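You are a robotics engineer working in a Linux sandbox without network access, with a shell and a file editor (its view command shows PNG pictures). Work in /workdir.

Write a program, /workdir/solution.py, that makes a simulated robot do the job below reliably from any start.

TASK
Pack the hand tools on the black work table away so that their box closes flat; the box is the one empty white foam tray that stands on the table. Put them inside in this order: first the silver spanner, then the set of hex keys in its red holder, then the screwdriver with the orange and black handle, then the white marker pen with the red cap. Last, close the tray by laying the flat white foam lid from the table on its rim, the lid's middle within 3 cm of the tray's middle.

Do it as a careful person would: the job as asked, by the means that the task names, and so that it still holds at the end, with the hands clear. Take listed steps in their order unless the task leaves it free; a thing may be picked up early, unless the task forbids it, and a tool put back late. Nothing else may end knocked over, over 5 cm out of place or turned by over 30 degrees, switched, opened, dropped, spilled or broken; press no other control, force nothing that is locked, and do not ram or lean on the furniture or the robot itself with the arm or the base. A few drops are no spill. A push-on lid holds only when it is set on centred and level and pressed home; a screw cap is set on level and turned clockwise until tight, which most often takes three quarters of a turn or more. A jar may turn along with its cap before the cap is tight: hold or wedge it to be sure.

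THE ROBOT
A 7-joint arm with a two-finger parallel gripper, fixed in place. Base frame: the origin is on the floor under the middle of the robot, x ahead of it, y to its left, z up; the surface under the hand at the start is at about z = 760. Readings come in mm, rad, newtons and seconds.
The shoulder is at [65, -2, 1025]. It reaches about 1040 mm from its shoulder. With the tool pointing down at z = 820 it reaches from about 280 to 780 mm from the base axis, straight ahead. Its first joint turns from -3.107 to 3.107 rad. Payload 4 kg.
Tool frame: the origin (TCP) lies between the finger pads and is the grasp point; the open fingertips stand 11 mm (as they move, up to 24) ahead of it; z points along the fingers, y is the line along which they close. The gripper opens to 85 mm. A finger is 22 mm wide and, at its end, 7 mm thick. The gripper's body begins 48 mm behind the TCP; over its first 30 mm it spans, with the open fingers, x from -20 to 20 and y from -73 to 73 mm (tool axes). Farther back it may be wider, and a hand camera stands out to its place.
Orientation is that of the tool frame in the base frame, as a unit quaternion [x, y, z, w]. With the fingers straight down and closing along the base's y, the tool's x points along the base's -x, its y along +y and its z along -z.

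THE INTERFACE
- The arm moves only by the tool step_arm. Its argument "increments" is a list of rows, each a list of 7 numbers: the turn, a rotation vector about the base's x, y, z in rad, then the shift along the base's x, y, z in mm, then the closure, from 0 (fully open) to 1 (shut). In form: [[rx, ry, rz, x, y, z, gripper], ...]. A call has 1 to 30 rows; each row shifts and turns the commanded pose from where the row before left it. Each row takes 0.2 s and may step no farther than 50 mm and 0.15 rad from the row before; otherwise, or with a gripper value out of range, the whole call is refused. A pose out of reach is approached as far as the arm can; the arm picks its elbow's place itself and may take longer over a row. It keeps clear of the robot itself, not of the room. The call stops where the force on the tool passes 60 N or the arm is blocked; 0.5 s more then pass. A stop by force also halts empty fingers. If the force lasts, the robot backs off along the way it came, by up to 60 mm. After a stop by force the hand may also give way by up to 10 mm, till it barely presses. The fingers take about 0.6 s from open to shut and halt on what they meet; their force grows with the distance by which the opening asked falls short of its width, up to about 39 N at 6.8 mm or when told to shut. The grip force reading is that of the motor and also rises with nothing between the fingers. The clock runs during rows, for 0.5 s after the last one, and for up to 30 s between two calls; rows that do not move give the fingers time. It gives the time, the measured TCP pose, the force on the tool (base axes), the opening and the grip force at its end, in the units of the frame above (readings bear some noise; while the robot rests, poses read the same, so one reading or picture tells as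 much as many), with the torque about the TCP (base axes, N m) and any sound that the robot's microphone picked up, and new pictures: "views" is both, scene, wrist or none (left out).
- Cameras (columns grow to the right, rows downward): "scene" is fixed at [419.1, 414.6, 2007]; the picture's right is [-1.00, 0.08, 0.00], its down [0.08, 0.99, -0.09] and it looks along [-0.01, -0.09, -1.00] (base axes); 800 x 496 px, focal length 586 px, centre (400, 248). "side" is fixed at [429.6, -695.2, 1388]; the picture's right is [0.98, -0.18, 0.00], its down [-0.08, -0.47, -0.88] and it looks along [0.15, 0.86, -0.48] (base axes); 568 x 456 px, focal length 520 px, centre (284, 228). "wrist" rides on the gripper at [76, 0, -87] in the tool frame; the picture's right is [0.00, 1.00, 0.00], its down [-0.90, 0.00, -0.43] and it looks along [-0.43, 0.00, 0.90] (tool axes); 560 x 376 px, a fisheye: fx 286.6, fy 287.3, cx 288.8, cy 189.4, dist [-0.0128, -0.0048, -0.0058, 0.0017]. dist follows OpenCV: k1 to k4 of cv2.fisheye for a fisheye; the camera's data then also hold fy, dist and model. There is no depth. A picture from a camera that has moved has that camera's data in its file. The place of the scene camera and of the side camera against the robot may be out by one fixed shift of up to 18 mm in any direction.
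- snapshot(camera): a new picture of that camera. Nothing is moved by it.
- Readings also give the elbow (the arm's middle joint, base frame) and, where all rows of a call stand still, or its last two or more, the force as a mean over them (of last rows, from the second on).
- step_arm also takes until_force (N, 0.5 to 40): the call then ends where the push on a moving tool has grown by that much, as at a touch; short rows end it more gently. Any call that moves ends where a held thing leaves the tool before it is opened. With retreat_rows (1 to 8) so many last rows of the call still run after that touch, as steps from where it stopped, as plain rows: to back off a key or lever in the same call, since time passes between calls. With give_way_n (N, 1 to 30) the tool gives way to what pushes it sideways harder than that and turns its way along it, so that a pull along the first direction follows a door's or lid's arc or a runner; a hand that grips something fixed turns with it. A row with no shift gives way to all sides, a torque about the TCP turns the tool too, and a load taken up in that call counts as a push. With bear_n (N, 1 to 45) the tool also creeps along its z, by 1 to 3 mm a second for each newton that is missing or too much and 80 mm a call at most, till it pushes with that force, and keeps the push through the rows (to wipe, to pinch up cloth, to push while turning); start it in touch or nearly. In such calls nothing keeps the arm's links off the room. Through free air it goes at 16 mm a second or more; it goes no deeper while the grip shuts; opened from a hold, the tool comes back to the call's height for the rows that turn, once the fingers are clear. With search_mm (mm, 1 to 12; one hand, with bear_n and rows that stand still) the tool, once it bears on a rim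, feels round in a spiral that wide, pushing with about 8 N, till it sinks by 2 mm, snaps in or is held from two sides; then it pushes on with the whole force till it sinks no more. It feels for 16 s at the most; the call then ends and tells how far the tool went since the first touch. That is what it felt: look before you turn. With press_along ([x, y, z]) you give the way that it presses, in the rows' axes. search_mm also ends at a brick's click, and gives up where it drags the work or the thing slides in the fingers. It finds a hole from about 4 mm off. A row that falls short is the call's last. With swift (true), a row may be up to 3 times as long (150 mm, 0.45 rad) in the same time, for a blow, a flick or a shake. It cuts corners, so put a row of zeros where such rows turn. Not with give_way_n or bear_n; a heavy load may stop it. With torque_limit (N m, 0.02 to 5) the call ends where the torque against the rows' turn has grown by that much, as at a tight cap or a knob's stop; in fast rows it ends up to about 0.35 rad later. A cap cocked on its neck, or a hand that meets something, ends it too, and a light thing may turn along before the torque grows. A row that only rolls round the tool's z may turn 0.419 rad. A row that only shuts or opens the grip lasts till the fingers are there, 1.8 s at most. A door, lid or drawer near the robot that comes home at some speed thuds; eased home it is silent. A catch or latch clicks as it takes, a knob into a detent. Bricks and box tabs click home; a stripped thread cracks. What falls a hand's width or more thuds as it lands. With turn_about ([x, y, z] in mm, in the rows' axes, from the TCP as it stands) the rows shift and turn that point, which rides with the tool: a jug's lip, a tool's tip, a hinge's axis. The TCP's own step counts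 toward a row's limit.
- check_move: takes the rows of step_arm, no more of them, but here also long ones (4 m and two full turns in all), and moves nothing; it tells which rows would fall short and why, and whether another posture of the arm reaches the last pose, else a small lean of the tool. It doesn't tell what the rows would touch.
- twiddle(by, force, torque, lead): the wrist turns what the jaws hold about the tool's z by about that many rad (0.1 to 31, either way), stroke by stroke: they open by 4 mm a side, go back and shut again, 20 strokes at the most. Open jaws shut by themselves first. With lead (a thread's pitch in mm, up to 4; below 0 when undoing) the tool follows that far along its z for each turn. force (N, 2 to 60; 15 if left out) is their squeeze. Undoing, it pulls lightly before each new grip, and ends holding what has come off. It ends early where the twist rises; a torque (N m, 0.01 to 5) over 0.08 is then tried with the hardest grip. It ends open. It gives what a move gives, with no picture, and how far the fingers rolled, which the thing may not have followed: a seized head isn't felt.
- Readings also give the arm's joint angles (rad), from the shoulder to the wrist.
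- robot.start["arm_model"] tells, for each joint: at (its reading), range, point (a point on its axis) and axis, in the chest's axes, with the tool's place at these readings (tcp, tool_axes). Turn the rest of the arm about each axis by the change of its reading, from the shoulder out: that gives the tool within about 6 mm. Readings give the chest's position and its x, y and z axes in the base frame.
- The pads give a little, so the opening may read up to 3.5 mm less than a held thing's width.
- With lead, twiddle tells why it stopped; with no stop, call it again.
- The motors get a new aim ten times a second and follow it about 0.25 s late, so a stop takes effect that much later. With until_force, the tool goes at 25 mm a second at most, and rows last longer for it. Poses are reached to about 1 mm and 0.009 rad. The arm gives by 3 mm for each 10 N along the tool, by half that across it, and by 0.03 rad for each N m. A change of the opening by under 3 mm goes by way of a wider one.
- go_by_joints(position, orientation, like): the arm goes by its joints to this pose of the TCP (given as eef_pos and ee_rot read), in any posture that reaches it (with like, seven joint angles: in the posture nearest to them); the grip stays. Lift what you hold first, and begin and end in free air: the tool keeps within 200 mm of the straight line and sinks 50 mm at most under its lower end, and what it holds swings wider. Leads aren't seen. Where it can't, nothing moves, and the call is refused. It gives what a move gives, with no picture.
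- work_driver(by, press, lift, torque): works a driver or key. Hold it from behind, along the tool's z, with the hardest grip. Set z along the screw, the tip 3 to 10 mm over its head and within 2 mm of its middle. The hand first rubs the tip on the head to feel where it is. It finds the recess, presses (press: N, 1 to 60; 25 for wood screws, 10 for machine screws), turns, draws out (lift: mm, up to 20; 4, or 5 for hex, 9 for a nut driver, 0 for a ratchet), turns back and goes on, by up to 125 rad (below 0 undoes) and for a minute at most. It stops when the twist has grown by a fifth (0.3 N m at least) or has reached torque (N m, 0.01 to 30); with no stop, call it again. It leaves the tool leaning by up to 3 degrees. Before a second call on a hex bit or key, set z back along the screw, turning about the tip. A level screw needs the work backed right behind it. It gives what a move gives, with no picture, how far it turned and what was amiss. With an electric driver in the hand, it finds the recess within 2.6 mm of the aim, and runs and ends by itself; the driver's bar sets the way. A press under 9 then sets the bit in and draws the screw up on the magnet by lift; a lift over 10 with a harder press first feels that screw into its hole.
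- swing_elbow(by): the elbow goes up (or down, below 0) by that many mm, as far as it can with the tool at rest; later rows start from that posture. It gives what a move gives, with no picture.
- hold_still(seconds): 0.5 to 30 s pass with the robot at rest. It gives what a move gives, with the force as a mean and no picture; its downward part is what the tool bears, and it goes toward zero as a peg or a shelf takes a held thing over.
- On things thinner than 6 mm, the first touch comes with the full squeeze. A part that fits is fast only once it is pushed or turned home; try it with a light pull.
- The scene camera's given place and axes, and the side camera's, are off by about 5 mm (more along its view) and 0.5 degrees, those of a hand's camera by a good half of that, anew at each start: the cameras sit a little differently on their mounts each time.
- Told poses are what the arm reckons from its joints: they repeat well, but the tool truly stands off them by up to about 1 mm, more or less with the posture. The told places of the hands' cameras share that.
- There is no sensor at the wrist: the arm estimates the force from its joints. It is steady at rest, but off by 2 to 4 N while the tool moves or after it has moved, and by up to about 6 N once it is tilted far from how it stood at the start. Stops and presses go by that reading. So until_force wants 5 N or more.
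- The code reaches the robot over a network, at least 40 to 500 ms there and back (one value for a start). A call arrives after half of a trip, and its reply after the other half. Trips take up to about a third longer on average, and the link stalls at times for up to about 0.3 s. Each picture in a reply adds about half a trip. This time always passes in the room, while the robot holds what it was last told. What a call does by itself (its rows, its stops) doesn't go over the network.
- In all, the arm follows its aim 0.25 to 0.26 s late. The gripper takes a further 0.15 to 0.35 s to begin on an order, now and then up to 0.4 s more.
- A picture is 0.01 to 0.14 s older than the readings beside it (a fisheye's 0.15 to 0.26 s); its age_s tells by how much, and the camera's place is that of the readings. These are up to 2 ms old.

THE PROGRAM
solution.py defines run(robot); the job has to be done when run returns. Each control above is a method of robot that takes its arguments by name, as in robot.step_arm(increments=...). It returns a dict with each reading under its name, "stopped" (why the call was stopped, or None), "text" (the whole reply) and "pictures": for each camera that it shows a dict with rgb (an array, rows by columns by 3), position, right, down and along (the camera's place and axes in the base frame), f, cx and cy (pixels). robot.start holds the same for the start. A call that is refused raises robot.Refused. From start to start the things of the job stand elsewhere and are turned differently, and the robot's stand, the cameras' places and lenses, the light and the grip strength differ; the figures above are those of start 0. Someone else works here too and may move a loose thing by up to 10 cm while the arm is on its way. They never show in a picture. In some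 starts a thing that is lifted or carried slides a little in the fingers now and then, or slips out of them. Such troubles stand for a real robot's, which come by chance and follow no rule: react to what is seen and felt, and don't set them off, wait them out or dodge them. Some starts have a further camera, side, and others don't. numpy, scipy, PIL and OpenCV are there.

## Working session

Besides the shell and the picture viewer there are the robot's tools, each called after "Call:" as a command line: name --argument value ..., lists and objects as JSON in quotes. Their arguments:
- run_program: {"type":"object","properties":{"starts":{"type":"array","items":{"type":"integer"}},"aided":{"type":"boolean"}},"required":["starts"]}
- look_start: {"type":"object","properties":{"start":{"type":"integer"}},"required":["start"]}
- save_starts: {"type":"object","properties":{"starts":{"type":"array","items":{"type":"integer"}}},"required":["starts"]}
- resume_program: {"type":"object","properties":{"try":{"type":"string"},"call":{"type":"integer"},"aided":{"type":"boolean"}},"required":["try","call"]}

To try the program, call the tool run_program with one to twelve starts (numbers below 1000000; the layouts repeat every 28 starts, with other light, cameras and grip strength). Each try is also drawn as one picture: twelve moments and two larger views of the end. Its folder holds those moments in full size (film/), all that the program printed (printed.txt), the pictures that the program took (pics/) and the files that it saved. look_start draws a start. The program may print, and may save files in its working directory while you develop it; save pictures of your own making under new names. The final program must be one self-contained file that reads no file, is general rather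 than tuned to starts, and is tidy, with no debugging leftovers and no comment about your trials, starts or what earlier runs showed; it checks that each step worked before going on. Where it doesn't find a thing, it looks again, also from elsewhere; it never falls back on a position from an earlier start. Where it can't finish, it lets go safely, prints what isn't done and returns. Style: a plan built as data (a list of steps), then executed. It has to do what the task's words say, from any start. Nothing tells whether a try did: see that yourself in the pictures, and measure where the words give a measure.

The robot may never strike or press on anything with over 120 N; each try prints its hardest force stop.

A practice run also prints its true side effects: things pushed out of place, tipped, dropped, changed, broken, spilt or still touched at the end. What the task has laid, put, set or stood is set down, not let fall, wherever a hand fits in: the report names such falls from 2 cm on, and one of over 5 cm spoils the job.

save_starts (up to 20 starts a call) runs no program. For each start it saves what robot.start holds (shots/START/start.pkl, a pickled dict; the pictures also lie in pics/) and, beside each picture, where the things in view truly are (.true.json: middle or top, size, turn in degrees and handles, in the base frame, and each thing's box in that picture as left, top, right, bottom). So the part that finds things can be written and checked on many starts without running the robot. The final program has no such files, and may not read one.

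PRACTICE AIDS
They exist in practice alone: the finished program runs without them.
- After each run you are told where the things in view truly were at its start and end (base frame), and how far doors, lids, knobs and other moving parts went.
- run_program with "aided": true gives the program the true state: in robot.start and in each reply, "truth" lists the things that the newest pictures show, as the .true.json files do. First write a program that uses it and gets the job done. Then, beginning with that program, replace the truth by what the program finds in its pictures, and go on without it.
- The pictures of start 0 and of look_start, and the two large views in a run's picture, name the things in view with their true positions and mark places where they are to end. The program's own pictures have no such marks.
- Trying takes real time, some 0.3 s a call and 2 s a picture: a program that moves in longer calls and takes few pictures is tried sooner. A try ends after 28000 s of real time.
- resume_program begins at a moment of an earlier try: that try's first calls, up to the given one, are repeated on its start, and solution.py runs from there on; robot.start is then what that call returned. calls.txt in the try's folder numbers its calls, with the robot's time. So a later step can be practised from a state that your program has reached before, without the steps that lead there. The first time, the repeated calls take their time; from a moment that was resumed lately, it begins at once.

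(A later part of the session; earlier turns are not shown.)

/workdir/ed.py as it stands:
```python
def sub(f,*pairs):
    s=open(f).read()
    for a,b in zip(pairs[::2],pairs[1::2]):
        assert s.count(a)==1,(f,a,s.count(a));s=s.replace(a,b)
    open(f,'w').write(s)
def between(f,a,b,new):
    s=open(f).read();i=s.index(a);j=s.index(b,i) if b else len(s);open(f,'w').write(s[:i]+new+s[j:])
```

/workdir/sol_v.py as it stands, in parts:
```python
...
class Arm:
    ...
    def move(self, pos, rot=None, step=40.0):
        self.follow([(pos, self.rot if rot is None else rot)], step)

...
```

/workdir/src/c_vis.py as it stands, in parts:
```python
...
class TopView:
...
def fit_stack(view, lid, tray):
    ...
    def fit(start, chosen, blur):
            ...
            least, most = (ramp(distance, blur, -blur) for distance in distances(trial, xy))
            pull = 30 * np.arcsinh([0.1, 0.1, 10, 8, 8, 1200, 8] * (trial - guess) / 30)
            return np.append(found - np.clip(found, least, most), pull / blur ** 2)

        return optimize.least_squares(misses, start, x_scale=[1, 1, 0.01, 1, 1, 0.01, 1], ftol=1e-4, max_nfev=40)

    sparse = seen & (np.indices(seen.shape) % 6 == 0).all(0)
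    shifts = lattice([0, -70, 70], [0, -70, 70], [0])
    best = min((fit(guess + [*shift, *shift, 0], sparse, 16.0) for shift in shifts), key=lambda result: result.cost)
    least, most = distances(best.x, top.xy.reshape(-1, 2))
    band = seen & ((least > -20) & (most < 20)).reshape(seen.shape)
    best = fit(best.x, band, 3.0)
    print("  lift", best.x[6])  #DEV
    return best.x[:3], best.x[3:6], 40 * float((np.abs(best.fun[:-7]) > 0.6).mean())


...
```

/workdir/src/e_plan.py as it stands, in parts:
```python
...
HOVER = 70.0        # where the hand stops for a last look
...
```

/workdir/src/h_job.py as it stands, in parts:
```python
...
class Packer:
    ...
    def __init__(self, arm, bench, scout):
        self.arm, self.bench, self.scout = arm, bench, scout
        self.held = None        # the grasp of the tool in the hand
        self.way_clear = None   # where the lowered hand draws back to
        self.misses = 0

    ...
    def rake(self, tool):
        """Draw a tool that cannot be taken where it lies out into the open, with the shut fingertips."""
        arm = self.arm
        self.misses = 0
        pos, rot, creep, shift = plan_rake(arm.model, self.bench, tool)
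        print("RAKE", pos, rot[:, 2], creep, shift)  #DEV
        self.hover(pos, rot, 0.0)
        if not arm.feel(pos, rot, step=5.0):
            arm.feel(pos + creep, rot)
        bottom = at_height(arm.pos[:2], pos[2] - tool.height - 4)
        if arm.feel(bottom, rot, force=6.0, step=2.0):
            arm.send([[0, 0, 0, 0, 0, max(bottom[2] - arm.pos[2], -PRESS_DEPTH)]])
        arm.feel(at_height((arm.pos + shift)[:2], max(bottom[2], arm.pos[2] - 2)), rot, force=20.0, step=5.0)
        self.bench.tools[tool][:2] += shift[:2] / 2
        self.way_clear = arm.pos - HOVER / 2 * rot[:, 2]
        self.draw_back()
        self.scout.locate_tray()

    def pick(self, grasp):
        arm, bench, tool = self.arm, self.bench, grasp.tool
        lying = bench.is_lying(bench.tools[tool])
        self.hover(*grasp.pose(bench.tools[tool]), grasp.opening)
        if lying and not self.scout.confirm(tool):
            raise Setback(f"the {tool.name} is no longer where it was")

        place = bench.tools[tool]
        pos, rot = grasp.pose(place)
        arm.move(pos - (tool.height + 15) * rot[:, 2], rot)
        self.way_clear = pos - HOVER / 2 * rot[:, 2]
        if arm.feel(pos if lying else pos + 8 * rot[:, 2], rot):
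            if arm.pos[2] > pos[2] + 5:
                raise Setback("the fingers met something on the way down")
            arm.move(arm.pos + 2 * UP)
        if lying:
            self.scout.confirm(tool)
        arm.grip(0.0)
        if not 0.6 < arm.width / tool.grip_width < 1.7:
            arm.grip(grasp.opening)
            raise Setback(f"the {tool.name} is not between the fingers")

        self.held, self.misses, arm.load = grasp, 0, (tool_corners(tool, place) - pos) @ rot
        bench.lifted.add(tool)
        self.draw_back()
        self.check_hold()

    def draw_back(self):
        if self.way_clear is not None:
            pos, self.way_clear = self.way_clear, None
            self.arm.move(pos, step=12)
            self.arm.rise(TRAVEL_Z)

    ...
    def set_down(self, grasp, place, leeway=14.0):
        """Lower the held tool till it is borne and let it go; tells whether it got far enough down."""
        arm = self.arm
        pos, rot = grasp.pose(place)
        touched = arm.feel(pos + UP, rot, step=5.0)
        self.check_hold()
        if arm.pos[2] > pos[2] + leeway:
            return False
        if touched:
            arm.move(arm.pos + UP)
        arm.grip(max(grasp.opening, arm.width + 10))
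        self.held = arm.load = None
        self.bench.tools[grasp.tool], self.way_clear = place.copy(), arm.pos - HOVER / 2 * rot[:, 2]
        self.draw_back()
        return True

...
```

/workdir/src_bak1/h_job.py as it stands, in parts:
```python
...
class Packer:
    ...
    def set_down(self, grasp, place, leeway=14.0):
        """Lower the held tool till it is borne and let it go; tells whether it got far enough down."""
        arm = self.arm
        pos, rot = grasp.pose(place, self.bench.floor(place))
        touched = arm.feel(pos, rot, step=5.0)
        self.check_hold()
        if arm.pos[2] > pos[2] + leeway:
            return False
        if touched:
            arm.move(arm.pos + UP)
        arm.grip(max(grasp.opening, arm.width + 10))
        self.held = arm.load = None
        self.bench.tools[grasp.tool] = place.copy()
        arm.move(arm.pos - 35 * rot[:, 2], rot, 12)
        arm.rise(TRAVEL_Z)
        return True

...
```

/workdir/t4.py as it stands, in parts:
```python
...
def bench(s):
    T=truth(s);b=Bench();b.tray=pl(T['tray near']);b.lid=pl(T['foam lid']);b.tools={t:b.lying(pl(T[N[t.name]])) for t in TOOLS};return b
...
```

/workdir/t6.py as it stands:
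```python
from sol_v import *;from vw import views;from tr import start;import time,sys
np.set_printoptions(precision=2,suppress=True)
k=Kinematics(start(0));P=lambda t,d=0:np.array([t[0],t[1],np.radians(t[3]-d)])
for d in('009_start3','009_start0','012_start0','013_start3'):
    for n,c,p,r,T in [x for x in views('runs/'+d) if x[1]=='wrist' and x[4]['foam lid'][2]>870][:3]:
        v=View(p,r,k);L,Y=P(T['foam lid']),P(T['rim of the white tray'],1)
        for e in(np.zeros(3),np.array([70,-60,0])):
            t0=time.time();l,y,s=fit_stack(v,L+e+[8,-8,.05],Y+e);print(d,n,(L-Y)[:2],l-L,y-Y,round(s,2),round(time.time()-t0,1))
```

```bash
cd /workdir && python3 - <<'E'
from ed import *
sub('src/c_vis.py',"""    best = min((fit(guess + [*shift, *shift, 0], sparse, 16.0) for shift in shifts), key=lambda result: result.cost)
""","""    rough = [fit(guess + [*shift, *shift, 0], sparse, 16.0) for shift in shifts]
    best = rough[np.argmin([result.cost + 2 * shift.any() for result, shift in zip(rough, shifts)])]
""")
sub('src/h_job.py',"""        self.way_clear = None   # where the lowered hand draws back to""","""        self.way_clear = None   # the pose that the lowered hand draws back to""",
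"        self.way_clear = arm.pos - HOVER / 2 * rot[:, 2]\n","        self.way_clear = arm.pos - HOVER / 2 * rot[:, 2], rot\n",
"        self.way_clear = pos - HOVER / 2 * rot[:, 2]\n","        self.way_clear = pos - HOVER / 2 * rot[:, 2], rot\n",
"""        self.bench.tools[grasp.tool], self.way_clear = place.copy(), arm.pos - HOVER / 2 * rot[:, 2]
""","""        self.bench.tools[grasp.tool] = place.copy()
        self.way_clear = arm.pos - HOVER / 2 * rot[:, 2], rot
""",
"""            pos, self.way_clear = self.way_clear, None
            self.arm.move(pos, step=12)""","""            pose, self.way_clear = self.way_clear, None
            self.arm.move(*pose, 12)""")
E
./mk.sh; python3 t6.py | grep -v lift | tail -4; cat src/e_plan.py src/f_lid.py src/b_kin.py
```

```text
012_start0 15 [0. 0.] [ 1.4  -0.64  0.  ] [0. 0. 0.] 0.13 0.6
012_start0 15 [0. 0.] [ 0.04  0.21 -0.  ] [30.8  -4.45  0.  ] 0.12 0.7
013_start3 15 [1. 4.] [-0.82 -0.23 -0.  ] [0. 0. 0.] 0.12 0.5
013_start3 15 [1. 4.] [-0.65  0.01 -0.  ] [  4.49 -18.58   0.01] 0.11 0.7
# ---------------------------------------------------------------- planning for the tools

TIP_GAP = 0.7       # between the fingertips and the surface
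HOVER = 70.0        # where the hand stops for a last look
RAKE_STROKE = 55.0
PRESS_DEPTH = 3.5   # beyond the first touch, to slide a thing along
RELEASE_PLAY = 14.0
FORBIDDEN = 1000.0  # the cost of what cannot be done


def shortfall(value, wanted, least):
    """A cost that is zero at the value wanted, rises to one at the least allowed and forbids less."""
    return (np.maximum(wanted - value, 0) / (wanted - least)) ** 2 + FORBIDDEN * (value < least)


@dataclass(frozen=True)
class Grasp:
    """How the hand takes a tool: where along it, which way round, how it leans and how wide it opens."""
    tool: Tool
    x: float
    flip: float
    pitch: float
    roll: float
    opening: float
    cost: float = 0.0

    def pose(self, place):
        """The hand's pose with the tool at a place, the fingertips just off the surface."""
        lean = turn((1, 0, 0), self.roll) @ downward(self.flip, self.pitch)
        lowest = min(fingertip(width) * lean[2, 2] - np.abs(lean[2, :2]) @ [11, width / 2 + 7]
                     for width in (self.opening, self.tool.grip_width))
        middle = self.tool.height / 2
        pos = [self.x, 0, middle] + (TIP_GAP - lowest - middle) / lean[2, 2] * lean[:, 2]
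        origin, axes = tool_frame(place)
        return origin + axes @ pos, axes @ lean

    def release(self, roll):
        return replace(self, roll=roll, opening=self.tool.grip_width + RELEASE_PLAY)


class Bench:
    """Where things were last seen, and how far points stay from them."""

    def __init__(self):
        self.tray = self.lid = self.edge = None
        self.tools = {}
        self.lifted = set()     # the tools that have left the table

    def in_hollow(self, xy):
        """How far points lie inside the tray's walls."""
        return -outside(to_local(self.tray, xy), HOLLOW_HALF, HOLLOW_CORNER)

    def depth(self, xy):
        """How far points lie inside the table's near edge."""
        return to_local(self.edge, xy)[..., 1]

    def lying(self, place):
        """The full place of a tool that lies flat in the tray, on the lid or on the table."""
        xy = place[..., :2]
        z = TABLE_Z + np.select([self.in_hollow(xy) > 0, off_foam(self.lid, xy) < 0], [TRAY_FLOOR, LID_THICK])
        return at_height(at_height(place[..., :3], z), 0.0)

    def is_lying(self, place):
        return np.array_equal(place, self.lying(place))

    def gap_to_tray(self, points):
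        xy = points[..., :2]
        return np.max([off_foam(self.tray, xy), self.in_hollow(xy), points[..., 2] - TABLE_Z - TRAY_RIM], 0)

    def in_sight(self, points, eye):
        """Whether the tray's wall leaves points open to view."""
        at_rim = points + (eye - points) * (TABLE_Z + TRAY_LEDGE - points[..., 2:]) / (eye[2] - points[..., 2:])
        xy = at_rim[..., :2]
        return np.where(self.in_hollow(points[..., :2]) > -20, self.in_hollow(xy), off_foam(self.tray, xy)) > 0

    def gap_to_all(self, points, but):
        xy, z = points[..., :2], points[..., 2]
        gaps = [self.gap_to_tray(points), np.maximum(off_foam(self.lid, xy), z - TABLE_Z - LID_THICK)]
        for tool, place in self.tools.items():
            if tool is not but:
                gaps.append(np.maximum(off_tool(tool, place, xy), z - place[3] - tool.height))
        return np.min(gaps, 0)


def reach_cost(model, bench, pos, rot, hand, tool):
    """What it costs to bring the hand, given as points, to a pose at a tool: in room for it and for the joints."""
    way_in = pos - np.outer([0, HOVER / 2, HOVER], rot[:, 2])
    stops = np.vstack([way_in, at_height(way_in[-1, :2], max(TRAVEL_Z, way_in[-1, 2]))])
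    stretch = model.stretch(stops, rot)
    cost = shortfall(FULL_STRETCH - stretch.max(), 25, 0) + shortfall(stretch.min(), 340, 285) + shortfall(-rot[2, 2], 0.7, 0.6)
    if cost < FORBIDDEN:
        cost += 4 * shortfall(bench.gap_to_all(way_in[:, None] + hand @ rot.T, tool).min(), 14, -3)
    if cost < FORBIDDEN:
        cost += shortfall(model.margin(model.posture(stops, np.tile(rot, (len(stops), 1, 1)))[0]).min(), 0.3, 0.12)
    return float(cost)


def plan_grasps(model, bench, tool):
    """The best grasp of a tool for each way round and each pitch that leaves the hand room."""
    place = bench.tools[tool]
    hands = {tool.grip_width + play: hand_points(tool.grip_width + play, 20) for play in (32, 22, 14)}
    shifts = [shift for shift in (0, -10, 10, -20, 20, -35, 35, -50, 50) if abs(shift) <= tool.grip_leeway]
    options = lattice(shifts, [0, np.pi], np.radians(spread(-30, 40, 10)),
                      np.radians(spread(-tool.most_roll, tool.most_roll, 10)), list(hands))
    shift, flip, pitch, roll, opening = options.T
    costs = ((shift / 18) ** 2 + pitch ** 2 * (1 + (28 / tool.height) ** 2) + ((max(hands) - opening) / 22) ** 2
             + (roll / 0.4) ** 2 + 2 * shortfall(np.pi - np.abs(wrap(place[2] + flip - model.polar(place)[0])), 2.0, 0.4))
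    best, limit = {}, FORBIDDEN
    for index in np.argsort(costs):
        grasp = Grasp(tool, tool.grip_x + shift[index], *options[index, 1:])
        kind = grasp.flip, grasp.pitch
        to_beat = best[kind].cost if kind in best else limit
        if costs[index] < to_beat:
            cost = costs[index] + reach_cost(model, bench, *grasp.pose(place), hands[grasp.opening], tool)
            if cost < to_beat:
                best[kind], limit = replace(grasp, cost=cost), min(limit, cost + 8)
    return list(best.values())


def plan_rake(model, bench, tool):
    """A stroke of the shut fingertips that draws a tool out to where it can be taken.

    It is given as the first pose, the shift that takes the tips behind the tool and the shift that draws it.
    """
    place = bench.tools[tool]
    angles = np.radians(np.arange(0, 360, 15))
    shifts = at_height(RAKE_STROKE * heading(place[2] + angles), 0.0)
    spine = at_height(to_world(place, tool.discs[:, :2]), bench.lying(place)[3] + 5)
    drawn = spine + np.multiply.outer([0.4, 1.0], shifts)[:, :, None]
    room = np.minimum(bench.gap_to_tray(drawn), 75).mean(2) + np.minimum(bench.gap_to_all(drawn, tool), 35).min(2)
    best = np.argmax(room.sum(0) - FORBIDDEN * (bench.depth(place[:2] + shifts[:, :2]) < 50))

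    # The tips hover just over the tool, as far behind its middle as there is room for them.
    hand, tips = hand_points(0.0, 20), replace(tool, blocks=((0, 0, 0, 0),), grip_width=0.0)
    back = -np.round(np.sin(angles[best])) * heading(place[2] + np.pi / 2)
    behind = tool.grip_width / 2 + 14
    strokes = []
    for short, flip, pitch, roll in lattice(spread(0, behind + 15, 6), np.radians([0, 90, 180, 270]),
                                            np.radians(spread(-20, 40, 10)), np.radians(spread(-30, 30, 15))):
        aim = place + [*(behind - short) * back, 0, tool.height + 5, 0]
        pos, rot = Grasp(tips, tool.grip_x, flip, pitch, roll, 0.0).pose(aim)
        cost = 0.2 * short + pitch ** 2 + roll ** 2
        if cost < min(strokes, default=[FORBIDDEN])[0] and model.stretch(pos + shifts[best], rot) < FULL_STRETCH:
            creep = at_height(min(short, 10 if bench.in_hollow(place[:2]) > 0 else 28) * back, 0.0)
            strokes.append((cost + reach_cost(model, bench, pos, rot, hand, tool), len(strokes), pos, rot, creep))
    if min(strokes, default=[FORBIDDEN])[0] >= FORBIDDEN:
        raise Setback("the hand has no room to get at it")
    return *min(strokes)[2:], shifts[best]


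class Berths:
    """Varied places in the tray where the hand can set a tool down, each with its best grasp and roll."""

    def __init__(self, model, bench, grasps):
        self.tool = tool = grasps[0].tool
        grid = lattice(spread(-140, 140, 14), spread(-78, 78, 13), np.radians(np.arange(0, 360, 10)))
        places = bench.lying(at_height(to_world(bench.tray, grid[:, :2]), grid[:, 2] + bench.tray[2]))
        to_wall = bench.in_hollow(to_world(places[:, None], tool.corners[::2, :2])).min(1)
        self.places, to_wall = places[to_wall > 10], to_wall[to_wall > 10]
        most_roll = max(tool.most_roll, 20)
        self.ways = list(product(grasps, np.radians(spread(-most_roll, most_roll, 10))))
        way_costs = np.array([self.effort(model, bench, grasp.release(roll)) for grasp, roll in self.ways])
        costs = way_costs.min(0) + 2 * shortfall(to_wall, 26, 10)
        for other, place in bench.tools.items():
            if other is not tool and bench.in_hollow(place[:2]) > 0:
                costs += self.crowding(other, place)
        order = np.argsort(costs)[:(costs < FORBIDDEN).sum()]
        _, unlike = np.unique(np.round(self.places[order, :3] / [22, 22, 0.3]), axis=0, return_index=True)
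        kept = order[np.sort(unlike)[:600]]
        self.places, self.costs, self.choices = self.places[kept], costs[kept], way_costs.argmin(0)[kept]

    def effort(self, model, bench, grasp):
        """What it costs to reach each place in one way."""
        pos, rot = grasp.pose(self.places)
        spare = FULL_STRETCH - model.stretch(at_height(pos[:, :2], TRAVEL_Z), rot)
        fine = (spare > 0) & (np.abs(wrap(self.places[:, 2] + grasp.flip - model.polar(pos)[0])) < 2.0)
        gap = np.zeros(len(pos))
        gap[fine] = bench.gap_to_tray(pos[fine, None] + hand_points(grasp.opening, 200) @ rot[fine].swapaxes(1, 2)).min(1)
        return grasp.cost + (grasp.roll / 0.45) ** 2 + shortfall(spare, 20, 0) + 2 * shortfall(gap, 20, 6)

    def crowding(self, other, place):
        """What each berth costs more with another tool lying at a place."""
        sides = np.array([-1, 1]) * ((self.tool.grip_width + RELEASE_PLAY) / 2 + 2)
        discs = np.concatenate([self.tool.discs, lattice([self.tool.grip_x], sides, [11])])
        gap = (off_tool(other, place, to_world(self.places[:, None], discs[:, :2])) - discs[:, 2]).min(1)
        return (np.maximum(18 - gap, 0) / 8) ** 2


def plan_berth(model, bench, grasps, later):
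    """The grasp, roll and place for a tool that also leave good berths for the grasps of later tools."""
    queue = [Berths(model, bench, options) for options in [grasps, *later] if options]
    if not len(queue[0].places):
        raise Setback("the hand has no room to set it down")
    queue = [berths for berths in queue if len(berths.places)]
    clashes = {(i, j): np.array([queue[j].crowding(queue[i].tool, place) for place in queue[i].places])
               for j in range(len(queue)) for i in range(j)}
    clashes.update({(j, i): table.T for (i, j), table in clashes.items()})

    # Many random layouts are improved side by side, one tool at a time.
    chance = np.random.default_rng(0)
    picks = [chance.integers(len(berths.places), size=3000) for berths in queue]
    for _, (j, berths) in product(range(3), enumerate(queue)):
        costs = berths.costs + sum(clashes[i, j][picks[i]] for i in range(len(queue)) if i != j)
        picks[j][:] = costs.argmin(-1)
    totals = (sum(berths.costs[pick] for berths, pick in zip(queue, picks))
              + sum(table[picks[i], picks[j]] for (i, j), table in clashes.items()) / 2)
    first, best = queue[0], picks[0][totals.argmin()]
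    return (*first.ways[first.choices[best]], first.places[best])


# ---------------------------------------------------------------- planning for the lid

LID_ON_TABLE_Z = TABLE_Z + LID_THICK / 2
LID_ON_RIM_Z = LID_ON_TABLE_Z + TRAY_RIM
LID_OPENING = 58.0
LID_RELEASE = 44.0
LID_GYRATION = 160.0


@dataclass
class LidMoves:
    """Ways to bring the lid onto the tray, one to a row of each array."""
    choices: np.ndarray     # what the rest was worked out from
    source: np.ndarray      # the lid's place when it is taken
    target: np.ndarray      # and when it is laid, off centre to leave the lower finger room
    grip: np.ndarray        # the TCP and the fingers' direction, as a place in the lid's frame
    side: np.ndarray        # the outward direction of the gripped side, in the lid's frame
    upright: np.ndarray     # 1 with the tool's y up, -1 with it down
    height: np.ndarray      # of the way over
    bulge: np.ndarray       # how far that way swings out from the base
    cost: np.ndarray
    joints: np.ndarray      # the posture at the first pose

    def __getitem__(self, chosen):
        return LidMoves(*(values[chosen] for values in vars(self).values()))

    def pose(self, lid, z, back=0.0):
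        """The hand's pose with the lid at a place and height, drawn back from the gripped side."""
        xy = to_world(lid, self.grip[..., :2] + back * heading(self.side))
        along = at_height(heading(lid[..., 2] + self.grip[..., 2]), 0.0)
        across = np.multiply.outer(self.upright, UP)
        return at_height(xy, z), np.stack([np.cross(across, along), across, along], -1)

    def way_in(self):
        return [self.pose(self.source, z, 65) for z in spread(TRAVEL_Z + 50, LID_ON_TABLE_Z, 55)]

    def way_over(self, model):
        """Straight up with the lid, then round the base till it is above the tray, in several legs."""
        ends = []
        for lid in (self.source, self.target):
            bearing, radius = model.polar(lid)
            ends.append(np.array([bearing, radius, wrap(lid[..., 2] + self.grip[..., 2] - bearing)]))
        path = [self.pose(self.source, z) for z in np.linspace(LID_ON_TABLE_Z, self.height, 5)[1:]]
        for share in np.linspace(0, 1, 17)[1:]:
            bearing, radius, slant = ends[0] + share * (ends[1] - ends[0])
            middle = model.shoulder[:2] + (radius + self.bulge * np.sin(np.pi * share))[..., None] * heading(bearing)
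            path.append(self.pose(at_height(middle, bearing + slant - self.grip[..., 2]), self.height))
        return path[:-9], path[-9:-6], path[-6:-3], path[-3:]

    def way_out(self):
        return [self.pose(self.target, z, 48) for z in spread(LID_ON_RIM_Z, TRAVEL_Z + 70, 45)]

    def whole_way(self, model):
        """All the poses in turn, with None where the elbow, which sinks on the way, is raised."""
        over = [pose for leg in self.way_over(model) for pose in (None, *leg)][1:]
        return [*self.way_in(), self.pose(self.source, LID_ON_TABLE_Z), *over,
                self.pose(self.target, LID_ON_RIM_Z), *self.way_out()]


def room_for_arm(model, bench, pos, rot, joints):
    """How far the level hand and the arm stay from the table, its fixtures, the tray and the base."""
    def off_table(points):
        depth, z = bench.depth(points[..., :2]), points[..., 2] - TABLE_Z
        return np.minimum(np.maximum(-depth, z - 30), np.maximum(WORK_DEPTH - depth, z - TRAY_LEDGE))

    hand = pos[:, None] + hand_points(LID_RELEASE, 200) @ rot.swapaxes(1, 2)
    elbow, wrist = model.forward(joints)[2][:, [3, 5]].swapaxes(0, 1)
    links = np.concatenate([np.linspace(elbow, wrist, 5), [wrist + 100 * rot[..., 2]]]).swapaxes(0, 1)
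    off_base = model.polar(links)[1] - np.where(links[..., 2] < TABLE_Z + 60, 215, 110)
    by_links = np.min([off_table(links), bench.gap_to_tray(links), off_base], 0).min(1) - 55
    return np.min([off_table(hand).min(1), bench.gap_to_tray(hand).min(1) + 2, by_links], 0)


def lid_moves(model, bench, choices, slide_cost):
    """Work out and rate the moves for rows of ten free choices, each from -1 to 1."""
    slid, sideways, around, slant, upright, half_turn, height, bulge, swivel, bend = choices.T
    rim, normals = (values[((around + 1) / 2 * len(values)).astype(int)] for values in foam_outline(2))
    side, slant = np.arctan2(normals[:, 1], normals[:, 0]), slant * np.pi / 4
    bite = np.minimum(14, 33 * np.cos(slant) - 19.5 * np.abs(np.sin(slant)) - 4)    # keeps the knuckles off the lid
    grip = at_height(rim - bite[:, None] * normals, side + np.pi + slant)
    upright = np.copysign(1.0, np.where(np.abs(slant) > 0.35, -slant, upright))     # and the camera

    tips = to_world(grip[:, None], lattice([fingertip(LID_THICK)], [-11, 11]))
    overhang = -bench.depth(to_world(bench.lid, tips)).max(1)
    slid = (overhang < 11) | (slid > 0)
    slide = slid[:, None] * np.column_stack([450 * sideways * np.abs(sideways), overhang - 28])
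    source = bench.lid + at_height(spin(slide, bench.edge[2]), 0.0)
    yaw = bench.tray[2] + np.pi * (half_turn > 0)
    off_centre = 9 + bite + fingertip(LID_THICK) * np.cos(slant) + 11 * np.abs(np.sin(slant))
    target = at_height(bench.tray[:2] + off_centre[:, None] * heading(yaw + side), yaw)

    ahead, aside = to_local(grip, np.zeros(2)).T
    pad = to_world(grip[:, None], lattice(spread(-14, 23, 6), spread(-11, 11, 6)))
    pad_share = ramp(outside(pad, FOAM_HALF, FOAM_CORNER), 0, -6).mean(1)
    to_tray = off_foam(bench.tray, to_world(np.linspace(bench.lid, source, 5)[:, :, None], foam_outline(30)[0])).min(2)
    first_radius, last_radius = model.polar(source)[1], model.polar(target)[1]
    height, bulge = 58 + 28 * height, 90 * (bulge + 1)
    cost = ((ahead / 220) ** 2 + (aside / 110) ** 2 + shortfall(pad_share, 1.0, 0.55) + 0.5 * swivel ** 2
            + slid * slide_cost + (slide[:, 0] / 220) ** 2 + shortfall(bench.depth(source[:, :2]), 60, 40)
            + shortfall(to_tray.min(0) - np.minimum(to_tray[0], 20), 0, -5) + shortfall(-first_radius, -720, -850)
            + (height / 100) ** 2 + (bulge / 200) ** 2 + shortfall(-(first_radius + last_radius) / 2 - bulge, -780, -860))
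    moves = LidMoves(choices, source, target, grip, side, upright, LID_ON_RIM_Z + height, bulge, cost, None)
    moves.joints = model.posture(*moves.way_in()[0], 1.4 * swivel, np.copysign(1.0, bend))[0]

    joints, worst = moves.joints, np.full((4, len(choices)), np.inf)
    for pose in moves.whole_way(model):
        before = joints
        if pose is not None:
            pos, rot = pose
            joints, miss = model.solve(joints, pos, rot)
        else:
            joints, miss = model.posture(pos, rot, 0.0, np.copysign(1.0, joints[:, 5]))
        jolt = np.abs(joints - before).max(1) / (1 if pose else 2.5) + miss / 10
        worst = np.minimum(worst, [model.margin(joints), FULL_STRETCH - model.stretch(pos, rot), -jolt,
                                   room_for_arm(model, bench, pos, rot, joints)])
    margin, spare, calm, room = worst
    moves.cost += 3 * shortfall(margin, 0.35, 0.05) + shortfall(spare, 50, 5) + shortfall(calm, -0.3, -0.7) + shortfall(room, 11, 6)
    return moves


def plan_lid_moves(model, bench, chance, slide_cost, former=None):
    """The best way found to bring the lid over; `former` is the plan that it has been slid for."""
    choices = chance.uniform(-1, 1, (5000, 10))
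    if former is not None:
        choices[:30] = [-1, 0, *former.choices[2:]]
    for scatter in (0.45, 0.3, 0.2, 0.1):
        leaders = choices[np.argsort(lid_moves(model, bench, choices, slide_cost).cost)[:60]]
        variants = np.repeat(leaders, 20, 0) + chance.normal(0, scatter, (20 * len(leaders), 10)) * ([1, 1, 0.15] + [1] * 7)
        choices = np.concatenate([leaders, np.clip(variants, -1, 0.999)])
    moves = lid_moves(model, bench, choices, slide_cost)
    if moves.cost.min() >= FORBIDDEN:
        raise Setback("the arm has no way to bring the lid over")
    return moves[moves.cost.argmin()]


def plan_push(model, bench):
    """A push with the fingertips on a side of the lid that juts out over the tray: from, to and the tool's axes."""
    lid, tray = bench.lid, bench.tray
    askew = wrap(lid[2] - tray[2], np.pi)
    pushes = []
    for quarter, lean in product(range(4), np.radians(np.arange(0, 46, 5))):
        side = at_height(tray[:2], tray[2] + quarter * np.pi / 2)
        depth, half = np.roll(FOAM_HALF, quarter)
        out, aside = to_local(side, lid[:2])
        lever = np.clip(-askew * LID_GYRATION ** 2 / max(out, 1.0), 80 - half, half - 80)   # off centre, it turns the lid
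        jut = out + depth * (1 / np.cos(askew) - 1) - lever * np.tan(askew)
        flush, outward = to_world(side, [depth, aside + lever]), at_height(heading(side[2]), 0.0)

        bearing = model.polar(flush)[0]
        rot = turn(UP, bearing) @ turn((0, -1, 0), lean) @ downward(wrap(side[2] - bearing, np.pi))
        rot = turn(UP, wrap(side[2] + np.pi / 2 - np.arctan2(rot[1, 1], rot[0, 1]), np.pi)) @ rot
        opening = min(FULL_OPEN, 13 / (abs(rot[2, 1]) + 1e-6))     # so that both tips are at the lid's height
        hand = hand_points(opening, 6) @ rot.T
        z = TABLE_Z + TRAY_RIM + 3 - hand[:, 2].min()
        lead = -(hand[z + hand[:, 2] < TABLE_Z + TRAY_RIM + LID_THICK] @ outward).min()
        end = at_height(flush, z) + lead * outward
        begin = end + (jut + 15 + 50 * abs(askew)) * outward
        if jut > 4 and model.stretch(np.array([begin, end]) + 40 * UP, rot).max() < FULL_STRETCH - 8:
            pushes.append((jut - 10 * lean, begin, end, rot, opening))
    if not pushes:
        raise Setback("the side of the lid that juts out is beyond reach")
    return max(pushes, key=lambda push: push[0])[1:]


# ---------------------------------------------------------------- the arm's model

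class Kinematics:
    """Forward and inverse kinematics, for many postures at once (one to a row)."""

    def __init__(self, start):
        model, chest = start["arm_model"], np.array(start["chest position"])
        self.at = np.array(model["at"])
        self.low, self.high = np.array(model["range"]).T
        self.points = np.array(model["point"]) + chest
        self.axes = np.array([np.array(axis) / np.linalg.norm(axis) for axis in model["axis"]])
        self.tcp = np.array(model["tcp"]) + chest
        self.tool = Rotation.from_matrix(np.array(model["tool_axes"]).T).as_matrix()
        self.shoulder = np.append(self.points[0, :2], self.points[1, 2])
        self.upper_arm, self.forearm, self.hand = np.linalg.norm(
            np.diff([*self.points[[1, 3, 5]], self.tcp], axis=0), axis=1)

    def forward(self, joints):
        """The TCP, the tool's axes, and a point on each joint's axis with its direction."""
        rot, shift = np.tile(np.eye(3), (len(joints), 1, 1)), np.zeros((len(joints), 3))
        points, axes = [], []
        for point, axis, angle in zip(self.points, self.axes, (joints - self.at).T):
            points.append(rot @ point + shift)
            axes.append(rot @ axis)
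            rot = rot @ turn(axis, angle)
            shift = points[-1] - rot @ point
        return rot @ self.tcp + shift, rot @ self.tool, np.stack(points, 1), np.stack(axes, 1)

    def solve(self, joints, pos, rot, rounds=4):
        """The nearest postures that reach the poses, and the miss before the last round."""
        for _ in range(rounds):
            tcp, tool, points, axes = self.forward(joints)
            twist = 0.5 * np.cross(tool, rot, axis=-2).sum(-1)
            error = np.concatenate([(pos - tcp) / 300, twist], -1)
            jacobian = np.concatenate([np.cross(axes, tcp[:, None] - points) / 300, axes], -1)
            damped = jacobian.swapaxes(1, 2) @ jacobian + 1e-3 * np.eye(6)
            joints = joints + np.clip((jacobian @ np.linalg.solve(damped, error[..., None]))[..., 0], -0.3, 0.3)
        return joints, 300 * np.abs(error).max(-1)

    def wrist(self, pos, rot):
        return pos - self.hand * rot[..., 2]

    def stretch(self, pos, rot):
        """The distance from the shoulder to the wrist at a pose."""
        return np.linalg.norm(self.wrist(pos, rot) - self.shoulder, axis=-1)

    def polar(self, pos):
        """Bearing and distance from the first joint's axis."""
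        x, y = pos[..., 0] - self.shoulder[0], pos[..., 1] - self.shoulder[1]
        return np.arctan2(y, x), np.hypot(x, y)

    def posture(self, pos, rot, swivel=0.0, bend=1.0):
        """Postures for poses: the elbow is swivelled from the top, the wrist bent either way."""
        def zyz(m, sign):
            return (np.arctan2(sign * m[:, 1, 2], sign * m[:, 0, 2]), sign * np.arccos(np.clip(m[:, 2, 2], -1, 1)),
                    np.arctan2(sign * m[:, 2, 1], -sign * m[:, 2, 0]))

        a, b = self.upper_arm, self.forearm
        line = self.wrist(pos, rot) - self.shoulder
        length = np.linalg.norm(line, axis=-1)
        c = np.clip(length, a - b + 1, a + b - 1)
        elbow = np.arccos((c * c - a * a - b * b) / (2 * a * b))
        lean = np.arccos(line[:, 2] / length) - np.arccos((c * c + a * a - b * b) / (2 * a * c))
        upper = (Rotation.from_rotvec(line * (swivel / length)[:, None]).as_matrix()
                 @ turn(UP, np.arctan2(line[:, 1], line[:, 0])) @ turn((0, 1, 0), lean))
        q1, q2, q3 = zyz(upper, np.where((lean < 0) & (swivel == 0), -1.0, 1.0))
        q5, q6, q7 = zyz((upper @ turn((0, 1, 0), elbow)).swapaxes(1, 2) @ rot @ turn(UP, np.pi), bend)
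        return self.solve(np.stack([q1, q2, -q3, elbow, -q5, q6, -q7], -1), pos, rot, 6)

    def margin(self, joints):
        """How far the postures stay from the joints' ends."""
        return np.minimum(joints - self.low, self.high - joints).min(-1)
```

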